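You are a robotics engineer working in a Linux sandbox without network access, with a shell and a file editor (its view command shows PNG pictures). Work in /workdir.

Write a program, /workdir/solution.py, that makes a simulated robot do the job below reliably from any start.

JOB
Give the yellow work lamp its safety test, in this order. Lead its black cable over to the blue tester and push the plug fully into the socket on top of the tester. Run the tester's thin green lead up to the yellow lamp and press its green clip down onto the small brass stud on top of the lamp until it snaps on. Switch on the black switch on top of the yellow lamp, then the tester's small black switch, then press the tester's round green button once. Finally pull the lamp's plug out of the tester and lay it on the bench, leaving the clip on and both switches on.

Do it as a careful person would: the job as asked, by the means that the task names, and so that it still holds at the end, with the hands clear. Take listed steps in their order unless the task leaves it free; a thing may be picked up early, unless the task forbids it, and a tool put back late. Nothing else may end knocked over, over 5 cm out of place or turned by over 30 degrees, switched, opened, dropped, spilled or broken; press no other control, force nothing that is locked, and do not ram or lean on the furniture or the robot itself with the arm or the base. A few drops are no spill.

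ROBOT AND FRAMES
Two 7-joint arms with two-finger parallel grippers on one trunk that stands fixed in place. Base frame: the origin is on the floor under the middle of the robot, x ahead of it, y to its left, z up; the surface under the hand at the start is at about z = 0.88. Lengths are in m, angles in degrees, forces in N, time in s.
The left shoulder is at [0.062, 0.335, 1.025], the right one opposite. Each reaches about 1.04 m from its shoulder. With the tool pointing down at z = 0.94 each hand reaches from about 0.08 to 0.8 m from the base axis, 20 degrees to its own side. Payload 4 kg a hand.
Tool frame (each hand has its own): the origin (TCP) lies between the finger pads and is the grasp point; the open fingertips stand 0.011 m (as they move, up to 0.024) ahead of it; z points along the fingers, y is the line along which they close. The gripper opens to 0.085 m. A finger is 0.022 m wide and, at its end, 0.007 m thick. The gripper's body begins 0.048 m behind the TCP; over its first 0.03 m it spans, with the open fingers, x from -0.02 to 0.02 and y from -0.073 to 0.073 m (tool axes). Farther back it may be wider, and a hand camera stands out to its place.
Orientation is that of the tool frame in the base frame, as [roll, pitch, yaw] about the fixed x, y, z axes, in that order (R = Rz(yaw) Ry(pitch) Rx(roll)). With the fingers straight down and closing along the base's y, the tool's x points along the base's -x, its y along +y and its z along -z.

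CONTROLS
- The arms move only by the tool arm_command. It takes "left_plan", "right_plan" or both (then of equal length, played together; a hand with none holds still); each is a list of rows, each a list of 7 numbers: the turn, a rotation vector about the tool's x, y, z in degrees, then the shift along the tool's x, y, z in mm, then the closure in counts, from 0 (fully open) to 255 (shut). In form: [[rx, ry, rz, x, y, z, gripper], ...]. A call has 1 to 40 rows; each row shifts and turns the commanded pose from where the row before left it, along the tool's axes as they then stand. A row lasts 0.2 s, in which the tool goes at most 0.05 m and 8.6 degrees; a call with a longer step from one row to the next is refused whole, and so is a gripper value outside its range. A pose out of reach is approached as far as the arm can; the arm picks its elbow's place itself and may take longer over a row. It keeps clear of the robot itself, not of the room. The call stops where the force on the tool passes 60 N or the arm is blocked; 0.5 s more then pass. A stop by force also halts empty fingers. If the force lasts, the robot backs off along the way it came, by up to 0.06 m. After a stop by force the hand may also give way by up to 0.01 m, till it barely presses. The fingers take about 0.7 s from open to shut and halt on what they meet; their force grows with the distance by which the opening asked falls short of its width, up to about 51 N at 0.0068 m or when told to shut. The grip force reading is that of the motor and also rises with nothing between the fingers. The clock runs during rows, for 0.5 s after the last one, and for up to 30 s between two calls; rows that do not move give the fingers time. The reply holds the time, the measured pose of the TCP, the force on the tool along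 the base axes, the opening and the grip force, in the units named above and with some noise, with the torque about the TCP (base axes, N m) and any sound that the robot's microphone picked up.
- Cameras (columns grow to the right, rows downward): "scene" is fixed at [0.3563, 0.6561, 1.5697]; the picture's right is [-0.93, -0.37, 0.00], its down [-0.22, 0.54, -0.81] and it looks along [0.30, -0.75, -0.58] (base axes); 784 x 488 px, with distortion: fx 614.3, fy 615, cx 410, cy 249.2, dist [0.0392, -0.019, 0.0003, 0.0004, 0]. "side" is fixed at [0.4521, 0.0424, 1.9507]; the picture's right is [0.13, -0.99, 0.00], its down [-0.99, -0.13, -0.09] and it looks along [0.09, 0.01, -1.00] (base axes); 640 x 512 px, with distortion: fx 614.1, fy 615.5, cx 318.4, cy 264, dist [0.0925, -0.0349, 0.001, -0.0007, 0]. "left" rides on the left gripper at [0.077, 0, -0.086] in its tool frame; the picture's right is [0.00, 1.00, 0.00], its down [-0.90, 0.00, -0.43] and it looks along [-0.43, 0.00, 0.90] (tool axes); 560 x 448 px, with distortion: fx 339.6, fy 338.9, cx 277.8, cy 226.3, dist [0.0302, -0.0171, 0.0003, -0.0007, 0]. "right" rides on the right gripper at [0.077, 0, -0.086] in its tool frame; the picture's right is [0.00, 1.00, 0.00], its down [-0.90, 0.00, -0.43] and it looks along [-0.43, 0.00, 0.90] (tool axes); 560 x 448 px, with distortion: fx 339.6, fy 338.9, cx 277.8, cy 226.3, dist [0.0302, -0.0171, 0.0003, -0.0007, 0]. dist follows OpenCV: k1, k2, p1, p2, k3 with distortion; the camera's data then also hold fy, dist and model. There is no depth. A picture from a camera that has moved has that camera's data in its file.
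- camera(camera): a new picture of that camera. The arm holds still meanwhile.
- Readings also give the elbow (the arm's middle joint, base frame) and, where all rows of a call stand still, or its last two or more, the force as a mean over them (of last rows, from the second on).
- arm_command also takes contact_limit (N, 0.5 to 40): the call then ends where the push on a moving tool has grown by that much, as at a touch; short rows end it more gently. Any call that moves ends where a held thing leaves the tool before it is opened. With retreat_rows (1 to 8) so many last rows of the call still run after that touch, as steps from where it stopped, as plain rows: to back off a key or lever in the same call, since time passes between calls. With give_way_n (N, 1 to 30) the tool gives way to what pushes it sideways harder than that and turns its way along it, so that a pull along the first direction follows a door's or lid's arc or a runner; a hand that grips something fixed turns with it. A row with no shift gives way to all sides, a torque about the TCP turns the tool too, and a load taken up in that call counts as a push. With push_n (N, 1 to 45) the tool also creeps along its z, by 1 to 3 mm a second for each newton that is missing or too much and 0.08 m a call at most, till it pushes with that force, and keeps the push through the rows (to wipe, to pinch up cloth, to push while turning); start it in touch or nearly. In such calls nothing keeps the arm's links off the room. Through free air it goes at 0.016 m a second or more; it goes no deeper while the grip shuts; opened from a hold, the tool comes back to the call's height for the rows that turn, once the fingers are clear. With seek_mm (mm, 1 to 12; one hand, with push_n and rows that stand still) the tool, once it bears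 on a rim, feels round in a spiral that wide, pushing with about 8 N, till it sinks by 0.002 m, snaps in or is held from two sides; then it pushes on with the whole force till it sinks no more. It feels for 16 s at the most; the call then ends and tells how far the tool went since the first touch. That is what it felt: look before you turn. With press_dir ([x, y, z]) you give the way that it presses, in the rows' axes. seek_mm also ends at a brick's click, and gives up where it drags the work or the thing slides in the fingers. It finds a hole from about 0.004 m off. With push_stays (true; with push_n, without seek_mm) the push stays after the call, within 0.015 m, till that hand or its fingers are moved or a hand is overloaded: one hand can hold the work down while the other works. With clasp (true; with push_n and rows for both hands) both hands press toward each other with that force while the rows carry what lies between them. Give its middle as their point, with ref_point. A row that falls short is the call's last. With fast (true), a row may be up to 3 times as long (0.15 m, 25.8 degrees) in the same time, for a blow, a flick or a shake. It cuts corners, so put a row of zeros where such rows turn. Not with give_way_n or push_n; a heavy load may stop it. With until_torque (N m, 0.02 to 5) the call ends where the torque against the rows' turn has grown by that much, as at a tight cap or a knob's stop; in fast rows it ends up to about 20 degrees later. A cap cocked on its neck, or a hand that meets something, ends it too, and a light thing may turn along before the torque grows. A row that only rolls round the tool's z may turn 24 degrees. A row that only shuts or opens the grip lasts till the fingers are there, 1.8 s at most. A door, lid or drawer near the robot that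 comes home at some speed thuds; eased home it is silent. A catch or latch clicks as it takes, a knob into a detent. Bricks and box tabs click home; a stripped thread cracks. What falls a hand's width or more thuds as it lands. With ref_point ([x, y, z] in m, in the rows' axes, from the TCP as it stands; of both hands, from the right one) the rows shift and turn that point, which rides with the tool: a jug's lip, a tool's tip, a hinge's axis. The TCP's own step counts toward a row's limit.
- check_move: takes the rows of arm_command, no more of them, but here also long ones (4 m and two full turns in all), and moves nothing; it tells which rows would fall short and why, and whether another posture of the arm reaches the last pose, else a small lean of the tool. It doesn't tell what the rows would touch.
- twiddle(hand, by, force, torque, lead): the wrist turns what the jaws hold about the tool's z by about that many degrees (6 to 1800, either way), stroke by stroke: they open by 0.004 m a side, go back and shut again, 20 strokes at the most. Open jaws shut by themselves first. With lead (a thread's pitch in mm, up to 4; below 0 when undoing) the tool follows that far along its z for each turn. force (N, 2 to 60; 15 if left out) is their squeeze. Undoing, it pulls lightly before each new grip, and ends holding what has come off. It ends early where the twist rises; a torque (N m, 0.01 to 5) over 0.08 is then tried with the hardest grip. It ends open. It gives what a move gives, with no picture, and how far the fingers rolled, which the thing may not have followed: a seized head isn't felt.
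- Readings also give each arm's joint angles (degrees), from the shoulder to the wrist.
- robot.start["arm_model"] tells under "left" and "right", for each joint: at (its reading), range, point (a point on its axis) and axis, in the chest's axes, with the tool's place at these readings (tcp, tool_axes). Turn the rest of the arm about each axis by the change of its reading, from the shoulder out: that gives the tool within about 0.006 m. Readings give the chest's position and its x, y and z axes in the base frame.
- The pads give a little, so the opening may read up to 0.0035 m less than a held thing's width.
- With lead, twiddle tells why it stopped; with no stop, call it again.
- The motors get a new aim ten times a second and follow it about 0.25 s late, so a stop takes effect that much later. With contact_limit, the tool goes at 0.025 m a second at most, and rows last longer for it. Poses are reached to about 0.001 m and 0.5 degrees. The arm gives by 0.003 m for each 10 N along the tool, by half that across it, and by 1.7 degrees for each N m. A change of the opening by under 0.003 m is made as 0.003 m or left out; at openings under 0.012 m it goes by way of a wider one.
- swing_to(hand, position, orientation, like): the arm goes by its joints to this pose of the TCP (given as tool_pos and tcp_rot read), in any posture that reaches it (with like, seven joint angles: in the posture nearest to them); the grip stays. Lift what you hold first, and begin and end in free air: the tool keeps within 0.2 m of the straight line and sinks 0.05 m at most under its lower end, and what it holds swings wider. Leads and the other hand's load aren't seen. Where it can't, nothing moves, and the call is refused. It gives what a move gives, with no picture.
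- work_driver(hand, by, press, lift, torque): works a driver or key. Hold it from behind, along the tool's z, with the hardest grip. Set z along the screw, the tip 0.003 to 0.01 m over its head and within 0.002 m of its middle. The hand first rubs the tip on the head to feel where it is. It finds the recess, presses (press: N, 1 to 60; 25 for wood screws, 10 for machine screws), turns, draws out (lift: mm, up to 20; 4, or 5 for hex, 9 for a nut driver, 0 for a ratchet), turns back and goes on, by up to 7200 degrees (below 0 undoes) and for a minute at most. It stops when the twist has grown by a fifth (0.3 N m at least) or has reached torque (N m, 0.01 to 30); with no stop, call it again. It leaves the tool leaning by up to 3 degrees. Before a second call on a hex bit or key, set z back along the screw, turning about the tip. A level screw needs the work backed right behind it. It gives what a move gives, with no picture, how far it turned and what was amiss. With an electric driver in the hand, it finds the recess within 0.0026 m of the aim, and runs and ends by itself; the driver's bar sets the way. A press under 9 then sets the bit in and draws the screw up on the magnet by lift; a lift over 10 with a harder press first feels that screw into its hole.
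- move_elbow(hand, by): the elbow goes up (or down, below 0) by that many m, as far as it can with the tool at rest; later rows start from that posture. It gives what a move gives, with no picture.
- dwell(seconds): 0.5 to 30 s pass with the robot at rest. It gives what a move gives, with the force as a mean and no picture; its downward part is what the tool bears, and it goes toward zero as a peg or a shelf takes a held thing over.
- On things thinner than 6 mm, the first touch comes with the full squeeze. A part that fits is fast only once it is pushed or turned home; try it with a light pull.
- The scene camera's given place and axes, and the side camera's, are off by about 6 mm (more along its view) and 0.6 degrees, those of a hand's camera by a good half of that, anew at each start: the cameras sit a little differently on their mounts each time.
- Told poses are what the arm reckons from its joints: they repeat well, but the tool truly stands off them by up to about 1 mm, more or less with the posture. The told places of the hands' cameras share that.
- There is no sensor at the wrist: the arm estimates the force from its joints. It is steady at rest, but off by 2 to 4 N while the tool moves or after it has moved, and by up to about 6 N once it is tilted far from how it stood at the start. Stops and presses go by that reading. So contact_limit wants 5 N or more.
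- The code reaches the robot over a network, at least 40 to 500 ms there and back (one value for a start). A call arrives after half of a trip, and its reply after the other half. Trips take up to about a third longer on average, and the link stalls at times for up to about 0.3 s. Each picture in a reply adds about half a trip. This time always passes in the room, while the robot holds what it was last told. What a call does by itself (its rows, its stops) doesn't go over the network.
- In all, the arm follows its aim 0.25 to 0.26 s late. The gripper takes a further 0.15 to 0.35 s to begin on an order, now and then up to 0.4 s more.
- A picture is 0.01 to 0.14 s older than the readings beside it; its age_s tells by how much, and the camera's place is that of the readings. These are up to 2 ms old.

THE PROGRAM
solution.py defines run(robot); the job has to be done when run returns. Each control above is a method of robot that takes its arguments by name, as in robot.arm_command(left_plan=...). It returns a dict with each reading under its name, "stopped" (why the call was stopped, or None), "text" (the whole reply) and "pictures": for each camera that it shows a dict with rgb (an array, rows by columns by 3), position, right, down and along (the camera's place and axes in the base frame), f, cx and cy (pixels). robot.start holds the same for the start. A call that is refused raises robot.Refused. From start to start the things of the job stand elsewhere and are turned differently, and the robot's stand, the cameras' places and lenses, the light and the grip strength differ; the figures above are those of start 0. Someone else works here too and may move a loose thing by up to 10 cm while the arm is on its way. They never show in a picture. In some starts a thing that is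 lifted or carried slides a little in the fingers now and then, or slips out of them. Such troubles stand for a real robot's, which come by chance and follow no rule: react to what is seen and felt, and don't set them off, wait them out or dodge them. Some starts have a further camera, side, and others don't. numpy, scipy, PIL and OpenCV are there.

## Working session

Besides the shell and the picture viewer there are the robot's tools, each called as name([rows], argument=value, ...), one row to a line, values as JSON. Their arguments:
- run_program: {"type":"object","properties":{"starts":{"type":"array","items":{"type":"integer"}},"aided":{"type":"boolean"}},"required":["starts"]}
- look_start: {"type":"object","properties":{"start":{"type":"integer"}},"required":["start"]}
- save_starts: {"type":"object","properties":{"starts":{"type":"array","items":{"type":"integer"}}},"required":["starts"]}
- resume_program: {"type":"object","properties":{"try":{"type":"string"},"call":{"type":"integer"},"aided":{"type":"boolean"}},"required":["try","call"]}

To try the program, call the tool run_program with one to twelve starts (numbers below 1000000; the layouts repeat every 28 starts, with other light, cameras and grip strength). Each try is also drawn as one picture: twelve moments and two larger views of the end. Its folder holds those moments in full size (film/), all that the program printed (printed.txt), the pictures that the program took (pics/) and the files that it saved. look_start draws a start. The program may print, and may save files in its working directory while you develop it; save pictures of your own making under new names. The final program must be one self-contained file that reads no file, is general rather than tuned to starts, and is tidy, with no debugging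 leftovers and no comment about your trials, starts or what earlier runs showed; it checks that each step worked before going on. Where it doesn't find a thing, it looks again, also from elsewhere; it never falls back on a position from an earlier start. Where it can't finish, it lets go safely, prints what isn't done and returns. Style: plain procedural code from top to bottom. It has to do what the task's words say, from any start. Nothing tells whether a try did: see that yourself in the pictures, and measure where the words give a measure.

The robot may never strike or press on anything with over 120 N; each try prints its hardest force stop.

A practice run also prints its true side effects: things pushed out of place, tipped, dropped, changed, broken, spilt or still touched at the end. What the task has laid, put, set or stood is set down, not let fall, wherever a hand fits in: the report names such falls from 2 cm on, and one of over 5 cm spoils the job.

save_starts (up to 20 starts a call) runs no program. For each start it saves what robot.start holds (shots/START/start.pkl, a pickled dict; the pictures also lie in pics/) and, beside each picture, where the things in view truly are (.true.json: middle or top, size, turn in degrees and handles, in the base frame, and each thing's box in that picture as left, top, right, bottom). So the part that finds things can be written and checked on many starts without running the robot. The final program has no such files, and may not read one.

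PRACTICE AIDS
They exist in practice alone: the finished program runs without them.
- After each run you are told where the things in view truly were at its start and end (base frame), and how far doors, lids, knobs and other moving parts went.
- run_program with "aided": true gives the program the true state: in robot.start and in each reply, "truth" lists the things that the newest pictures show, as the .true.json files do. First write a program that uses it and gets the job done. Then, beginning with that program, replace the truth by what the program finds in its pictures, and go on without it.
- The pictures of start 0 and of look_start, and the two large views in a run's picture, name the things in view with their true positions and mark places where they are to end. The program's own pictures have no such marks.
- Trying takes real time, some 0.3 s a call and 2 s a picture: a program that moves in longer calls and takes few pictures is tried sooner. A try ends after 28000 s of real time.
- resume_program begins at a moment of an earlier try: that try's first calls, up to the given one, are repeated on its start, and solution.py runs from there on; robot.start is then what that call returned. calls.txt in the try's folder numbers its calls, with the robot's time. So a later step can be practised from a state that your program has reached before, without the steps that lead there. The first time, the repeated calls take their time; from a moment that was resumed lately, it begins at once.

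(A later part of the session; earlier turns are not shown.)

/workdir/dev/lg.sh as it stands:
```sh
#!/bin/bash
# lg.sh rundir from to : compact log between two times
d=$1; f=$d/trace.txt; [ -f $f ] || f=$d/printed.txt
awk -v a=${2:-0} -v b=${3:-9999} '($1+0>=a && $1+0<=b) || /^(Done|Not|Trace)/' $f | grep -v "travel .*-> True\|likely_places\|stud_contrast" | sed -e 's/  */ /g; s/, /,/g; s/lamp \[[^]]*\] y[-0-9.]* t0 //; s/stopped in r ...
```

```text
truly, at the start (base frame, m): yellow task lamp plug middle [0.685, 0.065, 0.902], turned -36.0 degrees; test outlet on top of the appliance tester middle [0.55, -0.195, 0.958], turned 90.0 degrees; yellow task lamp middle [0.598, 0.276, 0.967], turned 106.0 degrees; yellow task lamp switch middle [0.603, 0.277, 1.06], turned to -0.0 degrees (shut 0.0, open 60.0); appliance tester power switch middle [0.515, -0.035, 0.95], turned to -0.0 degrees (shut 0.0, open 60.0); appliance tester test button middle [0.52, -0.09, 0.944], slid to -0.0 (shut 0.0, open 0.004); voltage pen switch middle [0.367, -0.333, 0.908], turned to -0.0 degrees (shut 0.0, open 60.0); voltage pen middle [0.357, -0.385, 0.891], turned 170.0 degrees; electrician bench second drawer middle [0.476, -0.312, 0.762], slid to 0.0 (shut 0.0, open 0.34); earth test lead middle [0.407, -0.034, 0.883]; heat gun lead middle [0.712, -0.528, 1.041]; red task lamp switch middle [0.595, 0.43, 1.06], turned to -0.0 degrees (shut 0.0, open 60.0); green earth clip middle [0.459, 0.117, 0.897], turned -94.0 degrees; white flex offcut middle [0.332, 0.025, 0.883]; ceiling rose middle [0.71, 0.21, 1.467], turned -88.0 degrees
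truly, at the end (base frame, m): yellow task lamp plug middle [0.55, -0.195, 0.979], turned -90.0 degrees; test outlet on top of the appliance tester middle [0.55, -0.195, 0.958], turned 90.0 degrees; yellow task lamp middle [0.677, 0.291, 0.92], turned 142.0 degrees; yellow task lamp switch middle [0.733, 0.363, 0.904], turned to -0.0 degrees (shut 0.0, open 60.0); appliance tester power switch middle [0.515, -0.035, 0.95], turned to -0.0 degrees (shut 0.0, open 60.0); appliance tester test button middle [0.52, -0.09, 0.944], slid to -0.0 (shut 0.0, open 0.004); red task lamp switch middle [0.593, 0.432, 1.06], turned to -0.0 degrees (shut 0.0, open 60.0); heat gun dial middle [0.455, -0.6, 1.095], turned to 0.0 degrees (shut 0.0, open 120.0); ceiling rose middle [0.71, 0.31, 1.467], turned -89.0 degrees; box of cable clips middle [0.697, -0.442, 1.472], turned -92.0 degrees; red task lamp middle [0.598, 0.432, 0.967], turned -91.0 degrees; cross screwdriver middle [0.703, -0.25, 1.465], turned -92.0 degrees; voltage pen switch middle [0.367, -0.333, 0.908], turned to -0.0 degrees (shut 0.0, open 60.0); ceiling rose middle [0.71, 0.21, 1.467], turned -88.0 degrees; voltage pen middle [0.357, -0.385, 0.891], turned 170.0 degrees; heat gun lead middle [0.712, -0.528, 1.041]
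truly, parts that move: yellow task lamp switch turns from 0 (shut) to 60 (open) degrees: -0 at the start, -0 to -0 on the way, -0 at the end; appliance tester power switch turns from 0 (shut) to 60 (open) degrees: -0 at the start, -0 to -0 on the way, -0 at the end; appliance tester test button slides from 0 (shut) to 4 (open) mm: -0 at the start, -0 to -0 on the way, -0 at the end; voltage pen switch turns from 0 (shut) to 60 (open) degrees: -0 at the start, -0 to -0 on the way, -0 at the end; electrician bench second drawer slides from 0 (shut) to 340 (open) mm: 0 at the start, 0 to 0 on the way, 0 at the end; red task lamp switch turns from 0 (shut) to 60 (open) degrees: -0 at the start, -0 to -0 on the way, -0 at the end; electrician bench first drawer slides from 0 (shut) to 340 (open) mm: 0 at the start, 0 to 0 on the way, 0 at the end; heat gun dial turns from 0 (shut) to 120 (open) degrees: 0 at the start, 0 to 0 on the way, 0 at the end
Done: find the tester and the lamp
Done: plug the lamp into the tester
Not done: snap the clip onto the stud
Not done: switch the lamp on
Not done: switch the tester on
Not done: press the test button
Not done: unplug the lamp and lay the plug on the bench

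start 8: the program ran to its end; ended at 379 s after 183 calls; force stops 0; side effects: none; picture: runs/013_start8/film.png
truly, at the start (base frame, m): yellow task lamp plug middle [0.879, 0.124, 0.902], turned 178.0 degrees; test outlet on top of the appliance tester middle [0.65, -0.195, 0.958], turned 90.0 degrees; yellow task lamp middle [0.539, 0.28, 0.967], turned 72.0 degrees; yellow task lamp switch middle [0.544, 0.278, 1.06], turned to -0.0 degrees (shut 0.0, open 60.0); appliance tester power switch middle [0.615, -0.035, 0.95], turned to -0.0 degrees (shut 0.0, open 60.0); appliance tester test button middle [0.62, -0.09, 0.944], slid to -0.0 (shut 0.0, open 0.004); voltage pen switch middle [0.467, -0.333, 0.908], turned to -0.0 degrees (shut 0.0, open 60.0); voltage pen middle [0.457, -0.385, 0.891], turned 170.0 degrees; earth test lead middle [0.509, -0.034, 0.883]; electrician bench second drawer middle [0.576, -0.312, 0.762], slid to 0.0 (shut 0.0, open 0.34); white flex offcut middle [0.432, 0.025, 0.883]
truly, at the end (base frame, m): yellow task lamp plug middle [0.65, -0.195, 0.98], turned 90.0 degrees; test outlet on top of the appliance tester middle [0.65, -0.195, 0.958], turned 90.0 degrees; yellow task lamp middle [0.556, 0.24, 0.967], turned 29.0 degrees; yellow task lamp switch middle [0.553, 0.244, 1.06], turned to 60.0 degrees (shut 0.0, open 60.0); appliance tester power switch middle [0.625, -0.035, 0.95], turned to 60.0 degrees (shut 0.0, open 60.0); appliance tester test button middle [0.62, -0.09, 0.944], slid to -0.0 (shut 0.0, open 0.004); green earth clip middle [0.591, 0.259, 1.071], turned -125.0 degrees; heat gun dial middle [0.555, -0.6, 1.095], turned to 0.0 degrees (shut 0.0, open 120.0); red task lamp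 switch middle [0.695, 0.43, 1.06], turned to -0.0 degrees (shut 0.0, open 60.0); voltage pen switch middle [0.467, -0.333, 0.908], turned to -0.0 degrees (shut 0.0, open 60.0); voltage pen middle [0.457, -0.385, 0.891], turned 170.0 degrees; red task lamp middle [0.7, 0.43, 0.967], turned -90.0 degrees; earth test lead middle [0.46, 0.137, 0.915]
truly, parts that move: yellow task lamp switch turns from 0 (shut) to 60 (open) degrees: -0 at the start, -0 to 60 on the way, 60 at the end; appliance tester power switch turns from 0 (shut) to 60 (open) degrees: -0 at the start, -0 to 60 on the way, 60 at the end; appliance tester test button slides from 0 (shut) to 4 (open) mm: -0 at the start, -0 to 3.6 on the way, -0 at the end; voltage pen switch turns from 0 (shut) to 60 (open) degrees: -0 at the start, -0 to -0 on the way, -0 at the end; electrician bench second drawer slides from 0 (shut) to 340 (open) mm: 0 at the start, 0 to 0 on the way, 0 at the end; red task lamp switch turns from 0 (shut) to 60 (open) degrees: -0 at the start, -0 to -0 on the way, -0 at the end; electrician bench first drawer slides from 0 (shut) to 340 (open) mm: 0 at the start, 0 to 0 on the way, 0 at the end; heat gun dial turns from 0 (shut) to 120 (open) degrees: 0 at the start, 0 to 0 on the way, 0 at the end
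Done: find the tester and the lamp
Done: plug the lamp into the tester
Done: snap the clip onto the stud
Done: switch the lamp on
Done: switch the tester on
Done: press the test button
Not done: unplug the lamp and lay the plug on the bench

start 13: the program ran to its end; ended at 233 s after 117 calls; force stops 0; side effects: none; picture: runs/013_start13/film.png
truly, at the start (base frame, m): yellow task lamp plug middle [0.706, -0.009, 0.901], turned 52.0 degrees; test outlet on top of the appliance tester middle [0.55, -0.195, 0.958], turned 90.0 degrees; yellow task lamp middle [0.61, 0.126, 0.967], turned 88.0 degrees; yellow task lamp switch middle [0.615, 0.126, 1.06], turned to -0.0 degrees (shut 0.0, open 60.0); appliance tester power switch middle [0.515, -0.035, 0.95], turned to -0.0 degrees (shut 0.0, open 60.0); appliance tester test button middle [0.52, -0.09, 0.944], slid to -0.0 (shut 0.0, open 0.004); voltage pen switch middle [0.367, -0.333, 0.908], turned to -0.0 degrees (shut 0.0, open 60.0); voltage pen middle [0.357, -0.385, 0.891], turned 170.0 degrees; electrician bench second drawer middle [0.476, -0.312, 0.762], slid to 0.0 (shut 0.0, open 0.34); earth test lead middle [0.409, -0.034, 0.883]; heat gun lead middle [0.712, -0.528, 1.041]; green earth clip middle [0.47, 0.12, 0.897], turned -90.0 degrees; ceiling rose middle [0.71, 0.21, 1.467], turned -88.0 degrees; white flex offcut middle [0.332, 0.025, 0.883]; red task lamp switch middle [0.595, 0.43, 1.06], turned to -0.0 degrees (shut 0.0, open 60.0); hank of earth sleeving middle [0.717, 0.075, 1.461], turned -90.0 degrees
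truly, at the end (base frame, m): yellow task lamp plug middle [0.755, -0.02, 0.901], turned 96.0 degrees; test outlet on top of the appliance tester middle [0.55, -0.195, 0.958], turned 90.0 degrees; yellow task lamp middle [0.61, 0.125, 0.967], turned 88.0 degrees; yellow task lamp switch middle [0.605, 0.126, 1.06], turned to 60.0 degrees (shut 0.0, open 60.0); appliance tester power switch middle [0.525, -0.035, 0.95], turned to 60.0 degrees (shut 0.0, open 60.0); appliance tester test button middle [0.52, -0.09, 0.944], slid to -0.0 (shut 0.0, open 0.004); red task lamp switch middle [0.595, 0.43, 1.06], turned to -0.0 degrees (shut 0.0, open 60.0); heat gun dial middle [0.455, -0.6, 1.095], turned to 0.0 degrees (shut 0.0, open 120.0); green earth clip middle [0.612, 0.165, 1.071], turned -68.0 degrees; box of cable clips middle [0.697, -0.442, 1.472], turned -92.0 degrees; red task lamp middle [0.6, 0.43, 0.967], turned -90.0 degrees; cross screwdriver middle [0.703, -0.25, 1.465], turned -92.0 degrees; voltage pen switch middle [0.367, -0.333, 0.908], turned to -0.0 degrees (shut 0.0, open 60.0); ceiling rose middle [0.71, 0.21, 1.467], turned -88.0 degrees; voltage pen middle [0.357, -0.385, 0.891], turned 170.0 degrees; box of cable clips middle [0.697, -0.535, 1.472], turned -89.0 degrees
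truly, parts that move: yellow task lamp switch turns from 0 (shut) to 60 (open) degrees: -0 at the start, -0 to 60 on the way, 60 at the end; appliance tester power switch turns from 0 (shut) to 60 (open) degrees: -0 at the start, -0 to 60 on the way, 60 at the end; appliance tester test button slides from 0 (shut) to 4 (open) mm: -0 at the start, -0 to 2.7 on the way, -0 at the end; voltage pen switch turns from 0 (shut) to 60 (open) degrees: -0 at the start, -0 to -0 on the way, -0 at the end; electrician bench second drawer slides from 0 (shut) to 340 (open) mm: 0 at the start, 0 to 0 on the way, 0 at the end; red task lamp switch turns from 0 (shut) to 60 (open) degrees: -0 at the start, -0 to -0 on the way, -0 at the end; electrician bench first drawer slides from 0 (shut) to 340 (open) mm: 0 at the start, 0 to 0 on the way, 0 at the end; heat gun dial turns from 0 (shut) to 120 (open) degrees: 0 at the start, 0 to 0 on the way, 0 at the end
Done: find the tester and the lamp
Done: plug the lamp into the tester
Done: snap the clip onto the stud
Done: switch the lamp on
Done: switch the tester on
Done: press the test button
Done: unplug the lamp and lay the plug on the bench

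start 18: the program ran to its end; ended at 247 s after 121 calls; force stops 0; side effects: none; picture: runs/013_start18/film.png
truly, at the start (base frame, m): yellow task lamp plug middle [0.904, -0.046, 0.902], turned 156.0 degrees; test outlet on top of the appliance tester middle [0.65, -0.195, 0.958], turned 90.0 degrees; yellow task lamp middle [0.55, 0.278, 0.967], turned 0.0 degrees; yellow task lamp switch middle [0.55, 0.273, 1.06], turned to -0.0 degrees (shut 0.0, open 60.0); appliance tester power switch middle [0.615, -0.035, 0.95], turned to -0.0 degrees (shut 0.0, open 60.0); appliance tester test button middle [0.62, -0.09, 0.944], slid to -0.0 (shut 0.0, open 0.004); voltage pen switch middle [0.467, -0.333, 0.908], turned to -0.0 degrees (shut 0.0, open 60.0); voltage pen middle [0.457, -0.385, 0.891], turned 170.0 degrees; earth test lead middle [0.509, -0.034, 0.883]; electrician bench second drawer middle [0.576, -0.312, 0.762], slid to 0.0 (shut 0.0, open 0.34); white flex offcut middle [0.432, 0.025, 0.883]
truly, at the end (base frame, m): yellow task lamp plug middle [0.855, -0.086, 0.903], turned 116.0 degrees; test outlet on top of the appliance tester middle [0.65, -0.195, 0.958], turned 90.0 degrees; yellow task lamp middle [0.55, 0.278, 0.967], turned 0.0 degrees; yellow task lamp switch middle [0.55, 0.283, 1.06], turned to 60.0 degrees (shut 0.0, open 60.0); appliance tester power switch middle [0.625, -0.035, 0.95], turned to 60.0 degrees (shut 0.0, open 60.0); appliance tester test button middle [0.62, -0.09, 0.944], slid to -0.0 (shut 0.0, open 0.004); green earth clip middle [0.59, 0.277, 1.071], turned -31.0 degrees; heat gun dial middle [0.555, -0.6, 1.095], turned to 0.0 degrees (shut 0.0, open 120.0); red task lamp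 switch middle [0.695, 0.43, 1.06], turned to -0.0 degrees (shut 0.0, open 60.0); voltage pen switch middle [0.467, -0.333, 0.908], turned to -0.0 degrees (shut 0.0, open 60.0); voltage pen middle [0.457, -0.385, 0.891], turned 170.0 degrees; red task lamp middle [0.7, 0.43, 0.967], turned -90.0 degrees; earth test lead middle [0.466, 0.128, 0.911]; ceiling rose middle [0.81, 0.41, 1.467], turned -89.0 degrees; ceiling rose middle [0.81, 0.31, 1.467], turned -89.0 degrees
truly, parts that move: yellow task lamp switch turns from 0 (shut) to 60 (open) degrees: -0 at the start, -0 to 60 on the way, 60 at the end; appliance tester power switch turns from 0 (shut) to 60 (open) degrees: -0 at the start, -0 to 60 on the way, 60 at the end; appliance tester test button slides from 0 (shut) to 4 (open) mm: -0 at the start, -0 to 3.2 on the way, -0 at the end; voltage pen switch turns from 0 (shut) to 60 (open) degrees: -0 at the start, -0 to -0 on the way, -0 at the end; electrician bench second drawer slides from 0 (shut) to 340 (open) mm: 0 at the start, 0 to 0 on the way, 0 at the end; red task lamp switch turns from 0 (shut) to 60 (open) degrees: -0 at the start, -0 to -0 on the way, -0 at the end; heat gun dial turns from 0 (shut) to 120 (open) degrees: 0 at the start, 0 to 0 on the way, 0 at the end; electrician bench first drawer slides from 0 (shut) to 340 (open) mm: 0 at the start, 0 to 0 on the way, 0 at the end
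Done: find the tester and the lamp
Done: plug the lamp into the tester
Done: snap the clip onto the stud
Done: switch the lamp on
Done: switch the tester on
Done: press the test button
Done: unplug the lamp and lay the plug on the bench

start 19: the program ran to its end; ended at 286 s after 139 calls; force stops 0; side effects: none; picture: runs/013_start19/film.png
truly, at the start (base frame, m): yellow task lamp plug middle [0.792, 0.241, 0.902], turned 73.0 degrees; test outlet on top of the appliance tester middle [0.55, -0.195, 0.958], turned 90.0 degrees; yellow task lamp middle [0.746, 0.103, 0.967], turned -162.0 degrees; yellow task lamp switch middle [0.744, 0.108, 1.06], turned to -0.0 degrees (shut 0.0, open 60.0); appliance tester power switch middle [0.515, -0.035, 0.95], turned to -0.0 degrees (shut 0.0, open 60.0); appliance tester test button middle [0.52, -0.09, 0.944], slid to -0.0 (shut 0.0, open 0.004); voltage pen switch middle [0.367, -0.333, 0.908], turned to -0.0 degrees (shut 0.0, open 60.0); voltage pen middle [0.357, -0.385, 0.891], turned 170.0 degrees; heat gun dial middle [0.455, -0.6, 1.095], turned to 0.0 degrees (shut 0.0, open 120.0); electrician bench second drawer middle [0.476, -0.312, 0.762], slid to 0.0 (shut 0.0, open 0.34); earth test lead middle [0.409, -0.034, 0.883]; heat gun lead middle [0.712, -0.528, 1.041]; green earth clip middle [0.47, 0.12, 0.897], turned -90.0 degrees; red task lamp switch middle [0.595, 0.43, 1.06], turned to -0.0 degrees (shut 0.0, open 60.0); ceiling rose middle [0.71, 0.21, 1.467], turned -88.0 degrees; white flex offcut middle [0.332, 0.025, 0.883]
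truly, at the end (base frame, m): yellow task lamp plug middle [0.55, -0.195, 0.98], turned 90.0 degrees; test outlet on top of the appliance tester middle [0.55, -0.195, 0.958], turned 90.0 degrees; yellow task lamp middle [0.72, 0.059, 0.967], turned -135.0 degrees; yellow task lamp switch middle [0.717, 0.062, 1.06], turned to -0.0 degrees (shut 0.0, open 60.0); appliance tester power switch middle [0.515, -0.035, 0.95], turned to -0.0 degrees (shut 0.0, open 60.0); appliance tester test button middle [0.52, -0.09, 0.944], slid to -0.0 (shut 0.0, open 0.004); red task lamp switch middle [0.595, 0.43, 1.06], turned to -0.0 degrees (shut 0.0, open 60.0); heat gun dial middle [0.455, -0.6, 1.095], turned to 0.0 degrees (shut 0.0, open 120.0); ceiling rose middle [0.71, 0.31, 1.467], turned -89.0 degrees; ceiling rose middle [0.71, 0.41, 1.467], turned -89.0 degrees; red task lamp middle [0.6, 0.43, 0.967], turned -90.0 degrees; cross screwdriver middle [0.703, -0.25, 1.465], turned -92.0 degrees; voltage pen switch middle [0.367, -0.333, 0.908], turned to -0.0 degrees (shut 0.0, open 60.0); ceiling rose middle [0.71, 0.21, 1.467], turned -88.0 degrees; voltage pen middle [0.357, -0.385, 0.891], turned 170.0 degrees; heat gun lead middle [0.712, -0.528, 1.041]
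truly, parts that move: yellow task lamp switch turns from 0 (shut) to 60 (open) degrees: -0 at the start, -0 to -0 on the way, -0 at the end; appliance tester power switch turns from 0 (shut) to 60 (open) degrees: -0 at the start, -0 to -0 on the way, -0 at the end; appliance tester test button slides from 0 (shut) to 4 (open) mm: -0 at the start, -0 to -0 on the way, -0 at the end; voltage pen switch turns from 0 (shut) to 60 (open) degrees: -0 at the start, -0 to -0 on the way, -0 at the end; heat gun dial turns from 0 (shut) to 120 (open) degrees: 0 at the start, 0 to 0 on the way, 0 at the end; electrician bench second drawer slides from 0 (shut) to 340 (open) mm: 0 at the start, 0 to 0 on the way, 0 at the end; red task lamp switch turns from 0 (shut) to 60 (open) degrees: -0 at the start, -0 to -0 on the way, -0 at the end; electrician bench first drawer slides from 0 (shut) to 340 (open) mm: 0 at the start, 0 to 0 on the way, 0 at the end
Done: find the tester and the lamp
Not done: plug the lamp into the tester
Not done: snap the clip onto the stud
Not done: switch the lamp on
Not done: switch the tester on
Not done: press the test button
Not done: unplug the lamp and lay the plug on the bench

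start 20: the program ran to its end; ended at 125 s after 64 calls; force stops 0; side effects: none; picture: runs/013_start20/film.png
truly, at the start (base frame, m): yellow task lamp plug middle [0.742, 0.139, 0.898], turned -145.0 degrees; test outlet on top of the appliance tester middle [0.55, -0.245, 0.958], turned 90.0 degrees; yellow task lamp middle [0.765, 0.007, 0.967], turned -55.0 degrees; yellow task lamp switch middle [0.761, 0.004, 1.06], turned to -0.0 degrees (shut 0.0, open 60.0); appliance tester power switch middle [0.515, -0.085, 0.95], turned to -0.0 degrees (shut 0.0, open 60.0); appliance tester test button middle [0.52, -0.14, 0.944], slid to -0.0 (shut 0.0, open 0.004); red task lamp switch middle [0.595, 0.38, 1.06], turned to -0.0 degrees (shut 0.0, open 60.0); red task lamp middle [0.6, 0.38, 0.967], turned -90.0 degrees; green earth clip middle [0.47, 0.07, 0.897], turned -90.0 degrees; voltage pen switch middle [0.367, -0.382, 0.908], turned to -0.0 degrees (shut 0.0, open 60.0); electrician bench first drawer middle [0.476, 0.16, 0.762], slid to 0.0 (shut 0.0, open 0.34); earth test lead middle [0.409, -0.084, 0.883]; yellow task lamp lead middle [0.695, 0.136, 0.92]; white flex offcut middle [0.332, -0.025, 0.883]; red task lamp lead middle [0.747, 0.319, 0.899]
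truly, at the end (base frame, m): yellow task lamp plug middle [0.745, 0.138, 0.898], turned -145.0 degrees; test outlet on top of the appliance tester middle [0.55, -0.245, 0.958], turned 90.0 degrees; yellow task lamp middle [0.765, 0.007, 0.967], turned -55.0 degrees; yellow task lamp switch middle [0.761, 0.004, 1.06], turned to -0.0 degrees (shut 0.0, open 60.0); appliance tester power switch middle [0.515, -0.085, 0.95], turned to -0.0 degrees (shut 0.0, open 60.0); appliance tester test button middle [0.52, -0.14, 0.944], slid to -0.0 (shut 0.0, open 0.004); red task lamp switch middle [0.595, 0.38, 1.06], turned to -0.0 degrees (shut 0.0, open 60.0); heat gun dial middle [0.456, -0.65, 1.095], turned to 0.0 degrees (shut 0.0, open 120.0); ceiling rose middle [0.71, 0.36, 1.467], turned -89.0 degrees; red task lamp middle [0.6, 0.38, 0.967], turned -90.0 degrees; ceiling rose middle [0.71, 0.26, 1.467], turned -89.0 degrees; voltage pen switch middle [0.367, -0.382, 0.908], turned to -0.0 degrees (shut 0.0, open 60.0); voltage pen middle [0.358, -0.435, 0.891], turned 170.0 degrees; ceiling rose middle [0.71, 0.16, 1.467], turned -88.0 degrees; heat gun lead middle [0.712, -0.578, 1.041]; ceiling rose middle [0.808, 0.26, 1.467], turned -86.0 degrees
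truly, parts that move: yellow task lamp switch turns from 0 (shut) to 60 (open) degrees: -0 at the start, -0 to -0 on the way, -0 at the end; appliance tester power switch turns from 0 (shut) to 60 (open) degrees: -0 at the start, -0 to -0 on the way, -0 at the end; appliance tester test button slides from 0 (shut) to 4 (open) mm: -0 at the start, -0 to -0 on the way, -0 at the end; red task lamp switch turns from 0 (shut) to 60 (open) degrees: -0 at the start, -0 to -0 on the way, -0 at the end; voltage pen switch turns from 0 (shut) to 60 (open) degrees: -0 at the start, -0 to -0 on the way, -0 at the end; electrician bench first drawer slides from 0 (shut) to 340 (open) mm: 0 at the start, 0 to 0 on the way, 0 at the end; heat gun dial turns from 0 (shut) to 120 (open) degrees: 0 at the start, 0 to 0 on the way, 0 at the end
Done: find the tester and the lamp
Not done: plug the lamp into the tester
Not done: snap the clip onto the stud
Not done: switch the lamp on
Not done: switch the tester on
Not done: press the test button
Not done: unplug the lamp and lay the plug on the bench

start 21: the program ran to its end; ended at 215 s after 116 calls; force stops 0; side effects: none; picture: runs/013_start21/film.png
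truly, at the start (base frame, m): yellow task lamp plug middle [0.813, -0.071, 0.902], turned 161.0 degrees; test outlet on top of the appliance tester middle [0.55, -0.195, 0.958], turned 90.0 degrees; yellow task lamp middle [0.409, 0.338, 0.967], turned 9.0 degrees; yellow task lamp switch middle [0.41, 0.333, 1.06], turned to -0.0 degrees (shut 0.0, open 60.0); appliance tester power switch middle [0.515, -0.035, 0.95], turned to -0.0 degrees (shut 0.0, open 60.0); appliance tester test button middle [0.52, -0.09, 0.944], slid to -0.0 (shut 0.0, open 0.004); voltage pen switch middle [0.367, -0.333, 0.908], turned to -0.0 degrees (shut 0.0, open 60.0); voltage pen middle [0.357, -0.385, 0.891], turned 170.0 degrees; electrician bench second drawer middle [0.476, -0.312, 0.762], slid to 0.0 (shut 0.0, open 0.34); earth test lead middle [0.409, -0.034, 0.883]; heat gun lead middle [0.712, -0.528, 1.041]; green earth clip middle [0.47, 0.12, 0.897], turned -90.0 degrees; red task lamp switch middle [0.595, 0.43, 1.06], turned to -0.0 degrees (shut 0.0, open 60.0); ceiling rose middle [0.71, 0.21, 1.467], turned -88.0 degrees; white flex offcut middle [0.332, 0.025, 0.883]; ceiling rose middle [0.71, 0.31, 1.467], turned -89.0 degrees
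truly, at the end (base frame, m): yellow task lamp plug middle [0.796, -0.07, 0.902], turned 117.0 degrees; test outlet on top of the appliance tester middle [0.55, -0.195, 0.958], turned 90.0 degrees; yellow task lamp middle [0.417, 0.317, 0.967], turned -9.0 degrees; yellow task lamp switch middle [0.418, 0.321, 1.06], turned to 60.0 degrees (shut 0.0, open 60.0); appliance tester power switch middle [0.525, -0.035, 0.95], turned to 60.0 degrees (shut 0.0, open 60.0); appliance tester test button middle [0.52, -0.09, 0.944], slid to -0.0 (shut 0.0, open 0.004); green earth clip middle [0.457, 0.31, 1.071], turned -31.0 degrees; red task lamp switch middle [0.595, 0.43, 1.06], turned to -0.0 degrees (shut 0.0, open 60.0); heat gun dial middle [0.455, -0.6, 1.095], turned to 0.0 degrees (shut 0.0, open 120.0); ceiling rose middle [0.71, 0.31, 1.467], turned -89.0 degrees; box of cable clips middle [0.697, -0.442, 1.472], turned -92.0 degrees; red task lamp middle [0.6, 0.43, 0.967], turned -90.0 degrees; cross screwdriver middle [0.703, -0.25, 1.465], turned -92.0 degrees; voltage pen switch middle [0.367, -0.333, 0.908], turned to -0.0 degrees (shut 0.0, open 60.0); ceiling rose middle [0.71, 0.21, 1.467], turned -88.0 degrees; voltage pen middle [0.357, -0.385, 0.891], turned 170.0 degrees
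truly, parts that move: yellow task lamp switch turns from 0 (shut) to 60 (open) degrees: -0 at the start, -0 to 60 on the way, 60 at the end; appliance tester power switch turns from 0 (shut) to 60 (open) degrees: -0 at the start, -0 to 60 on the way, 60 at the end; appliance tester test button slides from 0 (shut) to 4 (open) mm: -0 at the start, -0 to 3 on the way, -0 at the end; voltage pen switch turns from 0 (shut) to 60 (open) degrees: -0 at the start, -0 to -0 on the way, -0 at the end; electrician bench second drawer slides from 0 (shut) to 340 (open) mm: 0 at the start, 0 to 0 on the way, 0 at the end; red task lamp switch turns from 0 (shut) to 60 (open) degrees: -0 at the start, -0 to -0 on the way, -0 at the end; electrician bench first drawer slides from 0 (shut) to 340 (open) mm: 0 at the start, 0 to 0 on the way, 0 at the end; heat gun dial turns from 0 (shut) to 120 (open) degrees: 0 at the start, 0 to 0 on the way, 0 at the end
Done: find the tester and the lamp
Done: plug the lamp into the tester
Done: snap the clip onto the stud
Done: switch the lamp on
Done: switch the tester on
Done: press the test button
Done: unplug the lamp and lay the plug on the bench

start 26: the program ran to its end; ended at 236 s after 119 calls; force stops 0; side effects: none; picture: runs/013_start26/film.png
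truly, at the start (base frame, m): yellow task lamp plug middle [0.735, 0.128, 0.902], turned -115.0 degrees; test outlet on top of the appliance tester middle [0.55, -0.245, 0.958], turned 90.0 degrees; yellow task lamp middle [0.529, 0.165, 0.967], turned -178.0 degrees; yellow task lamp switch middle [0.529, 0.17, 1.06], turned to -0.0 degrees (shut 0.0, open 60.0); appliance tester power switch middle [0.515, -0.085, 0.95], turned to -0.0 degrees (shut 0.0, open 60.0); appliance tester test button middle [0.52, -0.14, 0.944], slid to -0.0 (shut 0.0, open 0.004); voltage pen switch middle [0.367, -0.383, 0.908], turned to -0.0 degrees (shut 0.0, open 60.0); red task lamp switch middle [0.595, 0.38, 1.06], turned to -0.0 degrees (shut 0.0, open 60.0); voltage pen middle [0.357, -0.435, 0.891], turned 170.0 degrees; red task lamp middle [0.6, 0.38, 0.967], turned -90.0 degrees; earth test lead middle [0.409, -0.084, 0.883]; yellow task lamp lead middle [0.597, 0.133, 0.936]; green earth clip middle [0.47, 0.07, 0.897], turned -90.0 degrees; electrician bench second drawer middle [0.476, -0.362, 0.762], slid to 0.0 (shut 0.0, open 0.34); white flex offcut middle [0.332, -0.025, 0.883]; electrician bench first drawer middle [0.476, 0.159, 0.762], slid to 0.0 (shut 0.0, open 0.34)
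truly, at the end (base frame, m): yellow task lamp plug middle [0.781, -0.05, 0.901], turned -130.0 degrees; test outlet on top of the appliance tester middle [0.55, -0.245, 0.958], turned 90.0 degrees; yellow task lamp middle [0.529, 0.165, 0.967], turned -177.0 degrees; yellow task lamp switch middle [0.529, 0.16, 1.06], turned to 60.0 degrees (shut 0.0, open 60.0); appliance tester power switch middle [0.525, -0.085, 0.95], turned to 60.0 degrees (shut 0.0, open 60.0); appliance tester test button middle [0.52, -0.14, 0.944], slid to -0.0 (shut 0.0, open 0.004); red task lamp switch middle [0.595, 0.38, 1.06], turned to -0.0 degrees (shut 0.0, open 60.0); green earth clip middle [0.489, 0.163, 1.071], turned -52.0 degrees; ceiling rose middle [0.71, 0.36, 1.467], turned -89.0 degrees; cross screwdriver middle [0.703, -0.3, 1.465], turned -92.0 degrees; red task lamp middle [0.6, 0.38, 0.967], turned -90.0 degrees; ceiling rose middle [0.71, 0.26, 1.467], turned -89.0 degrees; voltage pen switch middle [0.367, -0.383, 0.908], turned to -0.0 degrees (shut 0.0, open 60.0); box of cable clips middle [0.697, -0.492, 1.472], turned -92.0 degrees; voltage pen middle [0.357, -0.435, 0.891], turned 170.0 degrees; ceiling rose middle [0.71, 0.16, 1.467], turned -88.0 degrees
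truly, parts that move: yellow task lamp switch turns from 0 (shut) to 60 (open) degrees: -0 at the start, -0 to 60 on the way, 60 at the end; appliance tester power switch turns from 0 (shut) to 60 (open) degrees: -0 at the start, -0 to 60 on the way, 60 at the end; appliance tester test button slides from 0 (shut) to 4 (open) mm: -0 at the start, -0 to 3.1 on the way, -0 at the end; voltage pen switch turns from 0 (shut) to 60 (open) degrees: -0 at the start, -0 to -0 on the way, -0 at the end; red task lamp switch turns from 0 (shut) to 60 (open) degrees: -0 at the start, -0 to -0 on the way, -0 at the end; electrician bench second drawer slides from 0 (shut) to 340 (open) mm: 0 at the start, 0 to 0 on the way, 0 at the end; electrician bench first drawer slides from 0 (shut) to 340 (open) mm: 0 at the start, 0 to 0 on the way, 0 at the end
Done: find the tester and the lamp
Done: plug the lamp into the tester
Done: snap the clip onto the stud
Done: switch the lamp on
Done: switch the tester on
Done: press the test button
Done: unplug the lamp and lay the plug on the bench

start 27: the program ran to its end; ended at 251 s after 124 calls; force stops 0; side effects: none; picture: runs/013_start27/film.png
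truly, at the start (base frame, m): yellow task lamp plug middle [0.865, 0.073, 0.902], turned 24.0 degrees; test outlet on top of the appliance tester middle [0.6, -0.195, 0.958], turned 90.0 degrees; yellow task lamp middle [0.498, 0.218, 0.967], turned 169.0 degrees; yellow task lamp switch middle [0.499, 0.223, 1.06], turned to -0.0 degrees (shut 0.0, open 60.0); appliance tester power switch middle [0.565, -0.035, 0.95], turned to -0.0 degrees (shut 0.0, open 60.0); appliance tester test button middle [0.57, -0.09, 0.944], slid to -0.0 (shut 0.0, open 0.004); voltage pen switch middle [0.417, -0.333, 0.908], turned to -0.0 degrees (shut 0.0, open 60.0); voltage pen middle [0.407, -0.385, 0.891], turned 170.0 degrees; earth test lead middle [0.459, -0.034, 0.883]; electrician bench second drawer middle [0.526, -0.312, 0.762], slid to 0.0 (shut 0.0, open 0.34); white flex offcut middle [0.382, 0.025, 0.883]; heat gun lead middle [0.762, -0.528, 1.041]; green earth clip middle [0.52, 0.12, 0.897], turned -90.0 degrees
truly, at the end (base frame, m): yellow task lamp plug middle [0.747, 0.061, 0.902], turned 86.0 degrees; test outlet on top of the appliance tester middle [0.6, -0.195, 0.958], turned 90.0 degrees; yellow task lamp middle [0.498, 0.219, 0.967], turned 168.0 degrees; yellow task lamp switch middle [0.497, 0.214, 1.06], turned to 60.0 degrees (shut 0.0, open 60.0); appliance tester power switch middle [0.575, -0.035, 0.95], turned to 60.0 degrees (shut 0.0, open 60.0); appliance tester test button middle [0.57, -0.09, 0.944], slid to -0.0 (shut 0.0, open 0.004); green earth clip middle [0.459, 0.227, 1.071], turned -32.0 degrees; heat gun dial middle [0.505, -0.6, 1.095], turned to 0.0 degrees (shut 0.0, open 120.0); red task lamp switch middle [0.645,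 0.43, 1.06], turned to -0.0 degrees (shut 0.0, open 60.0); voltage pen switch middle [0.417, -0.333, 0.908], turned to -0.0 degrees (shut 0.0, open 60.0); voltage pen middle [0.407, -0.385, 0.891], turned 170.0 degrees; red task lamp middle [0.65, 0.43, 0.967], turned -90.0 degrees; ceiling rose middle [0.76, 0.31, 1.467], turned -89.0 degrees; cross screwdriver middle [0.753, -0.25, 1.465], turned -92.0 degrees; ceiling rose middle [0.76, 0.21, 1.467], turned -88.0 degrees; heat gun lead middle [0.762, -0.528, 1.041]
truly, parts that move: yellow task lamp switch turns from 0 (shut) to 60 (open) degrees: -0 at the start, -0 to 60 on the way, 60 at the end; appliance tester power switch turns from 0 (shut) to 60 (open) degrees: -0 at the start, -0 to 60 on the way, 60 at the end; appliance tester test button slides from 0 (shut) to 4 (open) mm: -0 at the start, -0 to 3 on the way, -0 at the end; voltage pen switch turns from 0 (shut) to 60 (open) degrees: -0 at the start, -0 to -0 on the way, -0 at the end; electrician bench second drawer slides from 0 (shut) to 340 (open) mm: 0 at the start, 0 to 0 on the way, 0 at the end; red task lamp switch turns from 0 (shut) to 60 (open) degrees: -0 at the start, -0 to -0 on the way, -0 at the end; electrician bench first drawer slides from 0 (shut) to 340 (open) mm: 0 at the start, 0 to 0 on the way, 0 at the end; heat gun dial turns from 0 (shut) to 120 (open) degrees: 0 at the start, 0 to 0 on the way, 0 at the end
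Done: find the tester and the lamp
Done: plug the lamp into the tester
Done: snap the clip onto the stud
Done: switch the lamp on
Done: switch the tester on
Done: press the test button
Done: unplug the lamp and lay the plug on the bench
```

```bash
cd /workdir; grep -n "Done\|Not done" runs/013_start1/trace.txt; W=230 dev/lg.sh runs/013_start1 255 420 | head -120
```

```text
32:Done: find the tester and the lamp
115:Done: plug the lamp into the tester
167:Done: snap the clip onto the stud
188:Done: switch the lamp on
210:Done: switch the tester on
226:Done: press the test button
394:Not done: unplug the lamp and lay the plug on the bench
Done: find the tester and the lamp
Done: plug the lamp into the tester
Done: snap the clip onto the stud
Done: switch the lamp on
Done: switch the tester on
Done: press the test button
 257.8 #137 arm_c R 12 [651.6,-195.2,999.7] [-180,5.2,0.1] q [9,50,-12,38,8,97,-16] F [-3.5,-0.1,-0.7] w 0.036 ['STOP 12 (right hand): the arm was blocked; the com']
 259.2 #138 arm_c R 1 [651.7,-195.3,1000] [-180,5.2,0.1] q [9,50,-12,38,8,97,-16] F [-0.3,-0.6,1.9] w 0.0616 
 261.1 #139 arm_c R 6 [655.1,-195.4,1059.4] [-180,5.2,0.1] q [10,54,-11,20,8,112,-14] F [-1.3,-0.3,0.8] w 0.0619 
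 261.1 find_loose plug
 263.5 #140 arm_c R 7 [606.5,-195.3,1082.1] [179.9,-19.6,0.1] q [9,22,-11,77,12,64,-23] F [0.7,0.4,0.4] w 0.0852 
 263.5 #141 pic right plug [0.65,-0.195,0.979] y90.0 t1 clip [0.536,0.434,1.071] y-50.0 t0
 266.8 #142 arm_c R 10 [603.5,-115.3,1032.3] [179.9,-59.8,-59.8] q [62,50,31,64,36,82,-107] F [-0.1,0,-1] w 0.0852 
 266.8 ELBOW OFF 0.042 predicted [54,49,15,64,47,88,-113]
 268.3 #143 move_ R 0 [603.5,-115.3,1032.3] [179.8,-59.7,-59.6] q [61,50,30,64,36,83,-107] F [0,0.3,-1.1] w 0.0852 
 268.3 #144 pic right plug [0.65,-0.195,0.979] y90.0 t1 clip [0.536,0.434,1.071] y-50.0 t0
 268.3 pose_in (v141,v144) plug [0.65,-0.195,0.989] -> ([[649.7,-194.9,988.4] [1.1,0.8,90.4]],0.718)
 268.3 cable_near (v141,v144) [0.65,-0.195,0.988] -> arr(138,3)
 268.3 find_loose -> True cpu 1.3
 268.3 take_hold plug G
 268.3 plan_carry plug G -> ((left,[[0,13.7,11.5] [180,-50,-90]]),(left,[[0,13.7,11.5] [180,50,90]]),(right,[[0,0,11] [180,0,-90]])..28)
 274.1 #145 arm_c R 19 [420.6,-360.2,1271.4] [179.9,-34.8,0] q [22,-18,18,88,8,74,-3] F [0.4,0.5,-0.1] w 0.0852 
 276.3 #146 swing R 0 [420,-360.4,1270.1] [179.9,-34.7,-0.1] q [-7,-16,2,88,-4,73,8] F [1.4,0.6,0.6] w 0.0852 
 281.7 #147 arm_c L 20 [594,-194.5,1036.2] [178.7,-48.9,1.5] q [55,46,-12,59,60,62,-86] F [-1.1,0.4,0.9] w 0.0624 
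 281.7 #148 pic left plug [0.65,-0.195,0.979] y90.0 t1 lamp [0.546,0.396,0.967] y106.0 t0
 281.7 fit (v148) [[649.7,-194.9,988.4] [1.1,0.8,90.4]] (14,8,5..5) -> ([[649.4,-195.4,988.2] [0.9,0.6,90]],0.827)
 285.1 #149 arm_c L 13 {'contact_limit': 12} [636,-195,999.3] [179.3,-49,0.5] q [52,51,-11,56,60,58,-84] F [-0.9,3,1.3] w 0.0624 
 286.5 #150 arm_c L 1 [635.7,-195.5,999.7] [179.1,-49.1,0.5] q [52,51,-11,56,60,58,-85] F [-0.7,1.3,2.5] w 0.036 
 286.5 take_hold -> left cpu 1.4
 290.1 #151 arm_c L 12 [636.5,-196.4,1000.4] [-178.2,-47.2,-1.3] q [52,52,-11,52,57,61,-79] F [-2.6,2.9,1.4] w 0.036 ['STOP 12 (left hand): the arm was blocked; the comm']
 291.4 #152 arm_c L 1 [636.5,-196.3,1000.8] [-178.3,-47.3,-1.3] q [52,52,-11,52,57,61,-80] F [-0.9,0.8,-1.5] w 0.0616 
 293.3 #153 arm_c L 6 [603.3,-197.4,1045.8] [-178.3,-47.2,-1.3] q [55,48,-12,52,56,65,-78] F [-2.7,1.8,0.5] w 0.0616 
 293.3 find_loose plug
 298.2 #154 arm_c L 19 [420.8,360.2,1271.3] [179.8,-35,0.1] q [18,-17,16,89,6,73,-1] F [-0.6,0.4,0.9] w 0.0619 
 300.2 #155 swing L 0 [419.7,360,1270.2] [179.8,-35,0.1] q [-7,-16,2,88,-5,73,9] F [-0.2,0.2,0.7] w 0.0616 
 303.4 #156 arm_c R 10 [606.2,-195,1081.7] [-179.9,-20.2,0] q [10,21,-10,78,11,63,-22] F [0.6,-0.1,0.5] w 0.0852 
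 303.4 #157 pic right plug [0.65,-0.195,0.979] y90.0 t1 clip [0.536,0.434,1.071] y-50.0 t0
 306.7 #158 arm_c R 10 [602.3,-115.7,1032] [-180,-59.8,-59.8] q [63,50,33,65,34,82,-106] F [0.6,-0.5,-0.3] w 0.0852 
 306.7 ELBOW OFF 0.045 predicted [55,49,16,64,46,87,-113]
 308.0 #159 move_ R 0 [603,-115.6,1032.1] [179.9,-59.8,-59.8] q [58,49,22,64,42,85,-111] F [0.6,-0.2,-0.7] w 0.0852 
 308.0 #160 pic right plug [0.65,-0.195,0.979] y90.0 t1 clip [0.536,0.434,1.071] y-50.0 t0
 308.0 pose_in (v157,v160) plug [0.65,-0.195,0.989] -> ([[650,-195.7,987.9] [0.4,-0.3,90.5]],0.750)
 308.0 cable_near (v157,v160) [0.65,-0.196,0.988] -> arr(114,3)
 308.0 find_loose -> True cpu 2.0
 308.0 take_hold plug G
 308.0 plan_carry plug G -> ((left,[[0,13.7,11.5] [180,50,90]]),(right,[[0,0,11] [180,0,-90]]),(right,[[0,10.8,12.9] [-180,-40,-90]])..28)
 313.6 #161 arm_c R 17 [420.1,-360.5,1270.4] [179.8,-35.1,0.2] q [22,-18,18,89,8,73,-3] F [1,-0.5,0.5] w 0.0852 
 315.8 #162 swing R 0 [420.2,-360.1,1270.3] [179.8,-35,0.1] q [-7,-16,1,88,-5,73,9] F [-0.7,0.6,-0.2] w 0.0852 
 322.3 #163 arm_c L 26 [595.4,-195.4,1033.1] [178.8,49.6,179.5] q [52,48,-18,58,66,66,93] F [-1.8,0.1,-1.2] w 0.0616 
 322.3 #164 pic left plug [0.65,-0.195,0.979] y90.0 t1 lamp [0.546,0.396,0.967] y106.0 t0
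 322.3 fit (v164) [[650,-195.7,987.9] [0.4,-0.3,90.5]] (14,8,5..5) -> ([[649.9,-195.9,988.1] [1,-0.5,90.5]],0.886)
 325.8 #165 arm_c L 13 {'contact_limit': 12} [637.6,-195.3,998.3] [179.4,49,-180] q [50,53,-18,54,66,62,95] F [-0.2,2.1,0.3] w 0.0616 
 327.5 #166 arm_c L 1 [637.1,-196.2,998.9] [179.3,49.3,179.7] q [50,53,-18,54,66,62,95] F [1.4,-1.1,-1] w 0.036 
 327.5 take_hold -> left cpu 1.6
 331.2 #167 arm_c L 13 [638,-196.6,999.5] [177.6,47.2,178.5] q [50,54,-18,50,63,64,100] F [-4.2,1.6,-6.9] w 0.036 ['STOP 13 (left hand): the arm was blocked; the comm']
 333.0 #168 arm_c L 1 [638.3,-196.3,1000.1] [177.6,47.2,178.5] q [50,54,-18,50,63,64,100] F [0,2.1,0.4] w 0.0619 
 334.9 #169 arm_c L 6 [604.8,-197.7,1045.6] [177.6,47.2,178.5] q [52,49,-19,51,62,68,101] F [-1.6,1.6,0.2] w 0.0619 
 334.9 find_loose plug
 341.3 #170 arm_c L 26 [419.6,358.9,1271.7] [180,-35,-0.1] q [7,-16,10,88,1,73,3] F [-0.6,0.6,-1.1] w 0.0619 
 344.4 #171 arm_c R 10 [607.9,-195.1,1079.2] [180,-19.8,0.2] q [10,22,-10,77,11,63,-22] F [0.3,0.1,1] w 0.0852 
 344.4 #172 pic right plug [0.65,-0.195,0.98] y90.0 t1 clip [0.536,0.434,1.071] y-50.0 t0
 347.6 #173 arm_c R 10 [604.8,-115.8,1030.7] [-179.9,-60,-60.3] q [62,51,33,64,34,82,-106] F [0.3,-0.5,-1.3] w 0.0852 
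 347.6 ELBOW OFF 0.045 predicted [55,49,16,64,46,87,-113]
 349.1 #174 move_ R 0 [604.9,-115.9,1030.9] [-180,-59.9,-60.2] q [54,49,16,64,46,87,-113] F [-0.3,0.8,0.1] w 0.0852 
 349.1 #175 pic right plug [0.65,-0.195,0.98] y90.0 t1 clip [0.536,0.434,1.071] y-50.0 t0
 349.1 pose_in (v172,v175) plug [0.65,-0.195,0.989] -> ([[650.1,-195.9,987.9] [0.8,-0.2,90.2]],0.741)
 349.1 cable_near (v172,v175) [0.65,-0.196,0.988] -> arr(125,3)
 349.1 find_loose -> True cpu 2.1
 349.1 take_hold plug G
 349.1 plan_carry plug G -> ((right,[[0,0,11] [180,0,-90]]),(right,[[0,10.8,12.9] [-180,-40,-90]]),(left,[[18.8,-0,22.4] [180,-40,180]])..28)
 353.8 #176 arm_c R 13 [651.1,-195.5,1054.4] [-180,0.6,0.2] q [8,46,-15,37,10,99,-17] F [-0.7,0.1,1.4] w 0.0624 
 353.8 #177 pic right plug [0.65,-0.195,0.98] y90.0 t1 clip [0.536,0.434,1.071] y-50.0 t0
 353.8 fit (v177) [[650.1,-195.9,987.9] [0.8,-0.2,90.2]] (14,8,5..5) -> ([[650.3,-195.8,988.3] [0.7,-0.5,90.5]],0.719)
 357.2 #178 arm_c R 13 {'contact_limit': 12} [650.8,-196.2,999.3] [-179.6,0.8,0.6] q [7,46,-15,48,10,88,-17] F [-1.4,-0.2,1.6] w 0.0624 
 359.2 #179 arm_c R 1 [650.7,-195.7,999.8] [-179.6,0.7,0.6] q [7,46,-15,48,10,88,-17] F [-1,-0.4,3.8] w 0.036 
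 359.2 take_hold -> right cpu 0.7
 362.9 #180 arm_c R 13 [651.8,-195.5,1000.3] [-179.8,3.8,0.2] q [8,49,-14,41,9,94,-17] F [-3,-1.1,-2.6] w 0.036 ['STOP 13 (right hand): the arm was blocked; the com']
 365.2 #181 arm_c R 1 [651.8,-195.5,1000.4] [-179.8,3.7,0.2] q [8,49,-14,41,9,94,-17] F [-0.8,0.1,1.3] w 0.0619 
 367.0 #182 arm_c R 6 [654.6,-195.6,1060.5] [-179.8,3.7,0.2] q [9,51,-13,25,9,108,-15] F [-0.3,-0.7,0.8] w 0.0619 
 367.0 find_loose plug
 369.1 #183 arm_c R 4 [608.1,-195.3,1082.8] [-180,-19.7,-0.2] q [6,22,-16,76,14,64,-25] F [0.7,0.4,1.5] w 0.0852 
 369.1 #184 pic right plug [0.65,-0.195,0.98] y90.0 t1 clip [0.536,0.434,1.071] y-50.0 t0
 372.4 #185 arm_c R 10 [605.2,-115.3,1032.7] [179.3,-60,-59.4] q [59,50,27,64,39,84,-108] F [-0.2,-0.9,0.5] w 0.0852 
 372.4 ELBOW OFF 0.042 predicted [52,48,10,64,50,89,-114]
 373.7 #186 move_ R 0 [605,-115.3,1032.9] [179.3,-59.9,-59.4] q [55,49,17,63,45,87,-112] F [-0.8,-0.8,-0.4] w 0.0852 
 373.7 #187 pic right plug [0.65,-0.195,0.98] y90.0 t1 clip [0.536,0.434,1.071] y-50.0 t0
 373.7 pose_in (v184,v187) plug [0.65,-0.195,0.989] -> ([[649.9,-195.6,988.1] [1.1,1,90.4]],0.742)
 373.7 cable_near (v184,v187) [0.65,-0.196,0.988] -> arr(66,3)
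 373.7 find_loose -> True cpu 1.4
 373.7 take_hold plug G
 373.7 plan_carry plug G -> ((right,[[0,2.2,12.6] [180,10,90]]),(right,[[0,7.8,13.5] [-180,-30,-90]]),(right,[[0,0,11] [180,0,90]])..28)
 382.4 #188 arm_c R 33 [639.2,-195,1054.5] [-179.1,8.8,-179.3] q [-6,41,-47,57,34,85,148] F [0.6,1.2,1.5] w 0.0624 
 384.3 #189 move_ R 0 [639.8,-195.1,1055.4] [-179.1,8.8,-179.4] q [6,35,-17,58,14,80,159] F [0.3,0.3,1] w 0.0624 
 384.3 #190 pic right plug [0.65,-0.195,0.98] y90.0 t1 clip [0.536,0.434,1.071] y-50.0 t0
 384.3 fit (v190) [[649.9,-195.6,988.1] [1.1,1,90.4]] (14,8,5..5) -> ([[650,-195.8,988.3] [1.1,0.7,90.5]],0.707)
 387.7 #191 arm_c R 13 {'contact_limit': 12} [647.7,-196.3,1000.8] [-179.1,8.8,-179.4] q [6,38,-17,64,14,72,158] F [-1,1.1,1.5] w 0.0624 
 389.2 #192 arm_c R 1 [647.5,-195.3,1001.5] [-179.2,9,-179.4] q [6,37,-17,64,14,72,158] F [0.1,2.5,3.3] w 0.0364 
 389.2 take_hold -> right cpu 0.8
 392.7 #193 arm_c R 12 [648.9,-195.4,1002.3] [-179.5,5.6,-179.9] q [6,40,-18,58,14,78,159] F [0,0.6,0.3] w 0.036 ['STOP 12 (right hand): the arm was blocked; the com']
 394.1 #194 arm_c R 1 [648.9,-195.4,1002.3] [-179.5,5.6,-179.9] q [6,40,-18,58,14,78,159] F [-1.4,0,0.5] w 0.0619 
 395.9 #195 arm_c R 6 [643.9,-194.3,1062.1] [-179.5,5.6,-179.9] q [6,39,-18,50,14,88,160] F [-1.1,-0.3,-0.1] w 0.0619 
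 395.9 find_loose plug
 400.2 #196 arm_c R 16 [638.9,-237.3,1082.4] [-179.7,-20.1,74.6] q [-4,35,-6,55,-16,85,74] F [-0.2,0.3,1.1] w 0.0848 
 400.2 #197 pic right plug [0.65,-0.195,0.98] y90.0 t1 clip [0.536,0.434,1.071] y-50.0 t0
 405.8 #198 arm_c R 21 [604,-114.7,1032.5] [179.7,-59.6,-59.8] q [70,56,53,64,19,78,-96] F [0.6,-0.4,0.4] w 0.0848 
 405.8 ELBOW OFF 0.064 predicted [61,50,31,64,36,83,-107]
 407.7 #199 move_ R 0 [603.8,-114.7,1033] [179.7,-59.5,-59.8] q [58,49,22,64,41,85,-110] F [-0.1,1.3,-0.5] w 0.0848 
 407.7 #200 pic right plug [0.65,-0.195,0.98] y90.0 t1 clip [0.536,0.434,1.071] y-50.0 t0
 407.7 pose_in (v197,v200) plug [0.655,-0.195,0.989] -> ([[649.7,-195.4,988.4] [0.3,-1.1,90.6]],0.761)
 407.7 cable_near (v197,v200) [0.65,-0.195,0.988] -> arr(123,3)
 407.7 find_loose -> True cpu 1.5
 407.7 unplug -> False cpu 15.6
 412.7 #201 arm_c R 16 [420.6,-360.4,1271.4] [-179.8,-34.8,0] q [27,-18,21,88,10,74,-5] F [0.8,-0.4,-0.2] w 0.0848 
 415.0 #202 swing R 0 [419.9,-359.8,1269.7] [-179.8,-34.8,0] q [-7,-16,2,88,-5,73,9] F [-1.1,0,0.9] w 0.0848 
Not done: unplug the lamp and lay the plug on the bench
```

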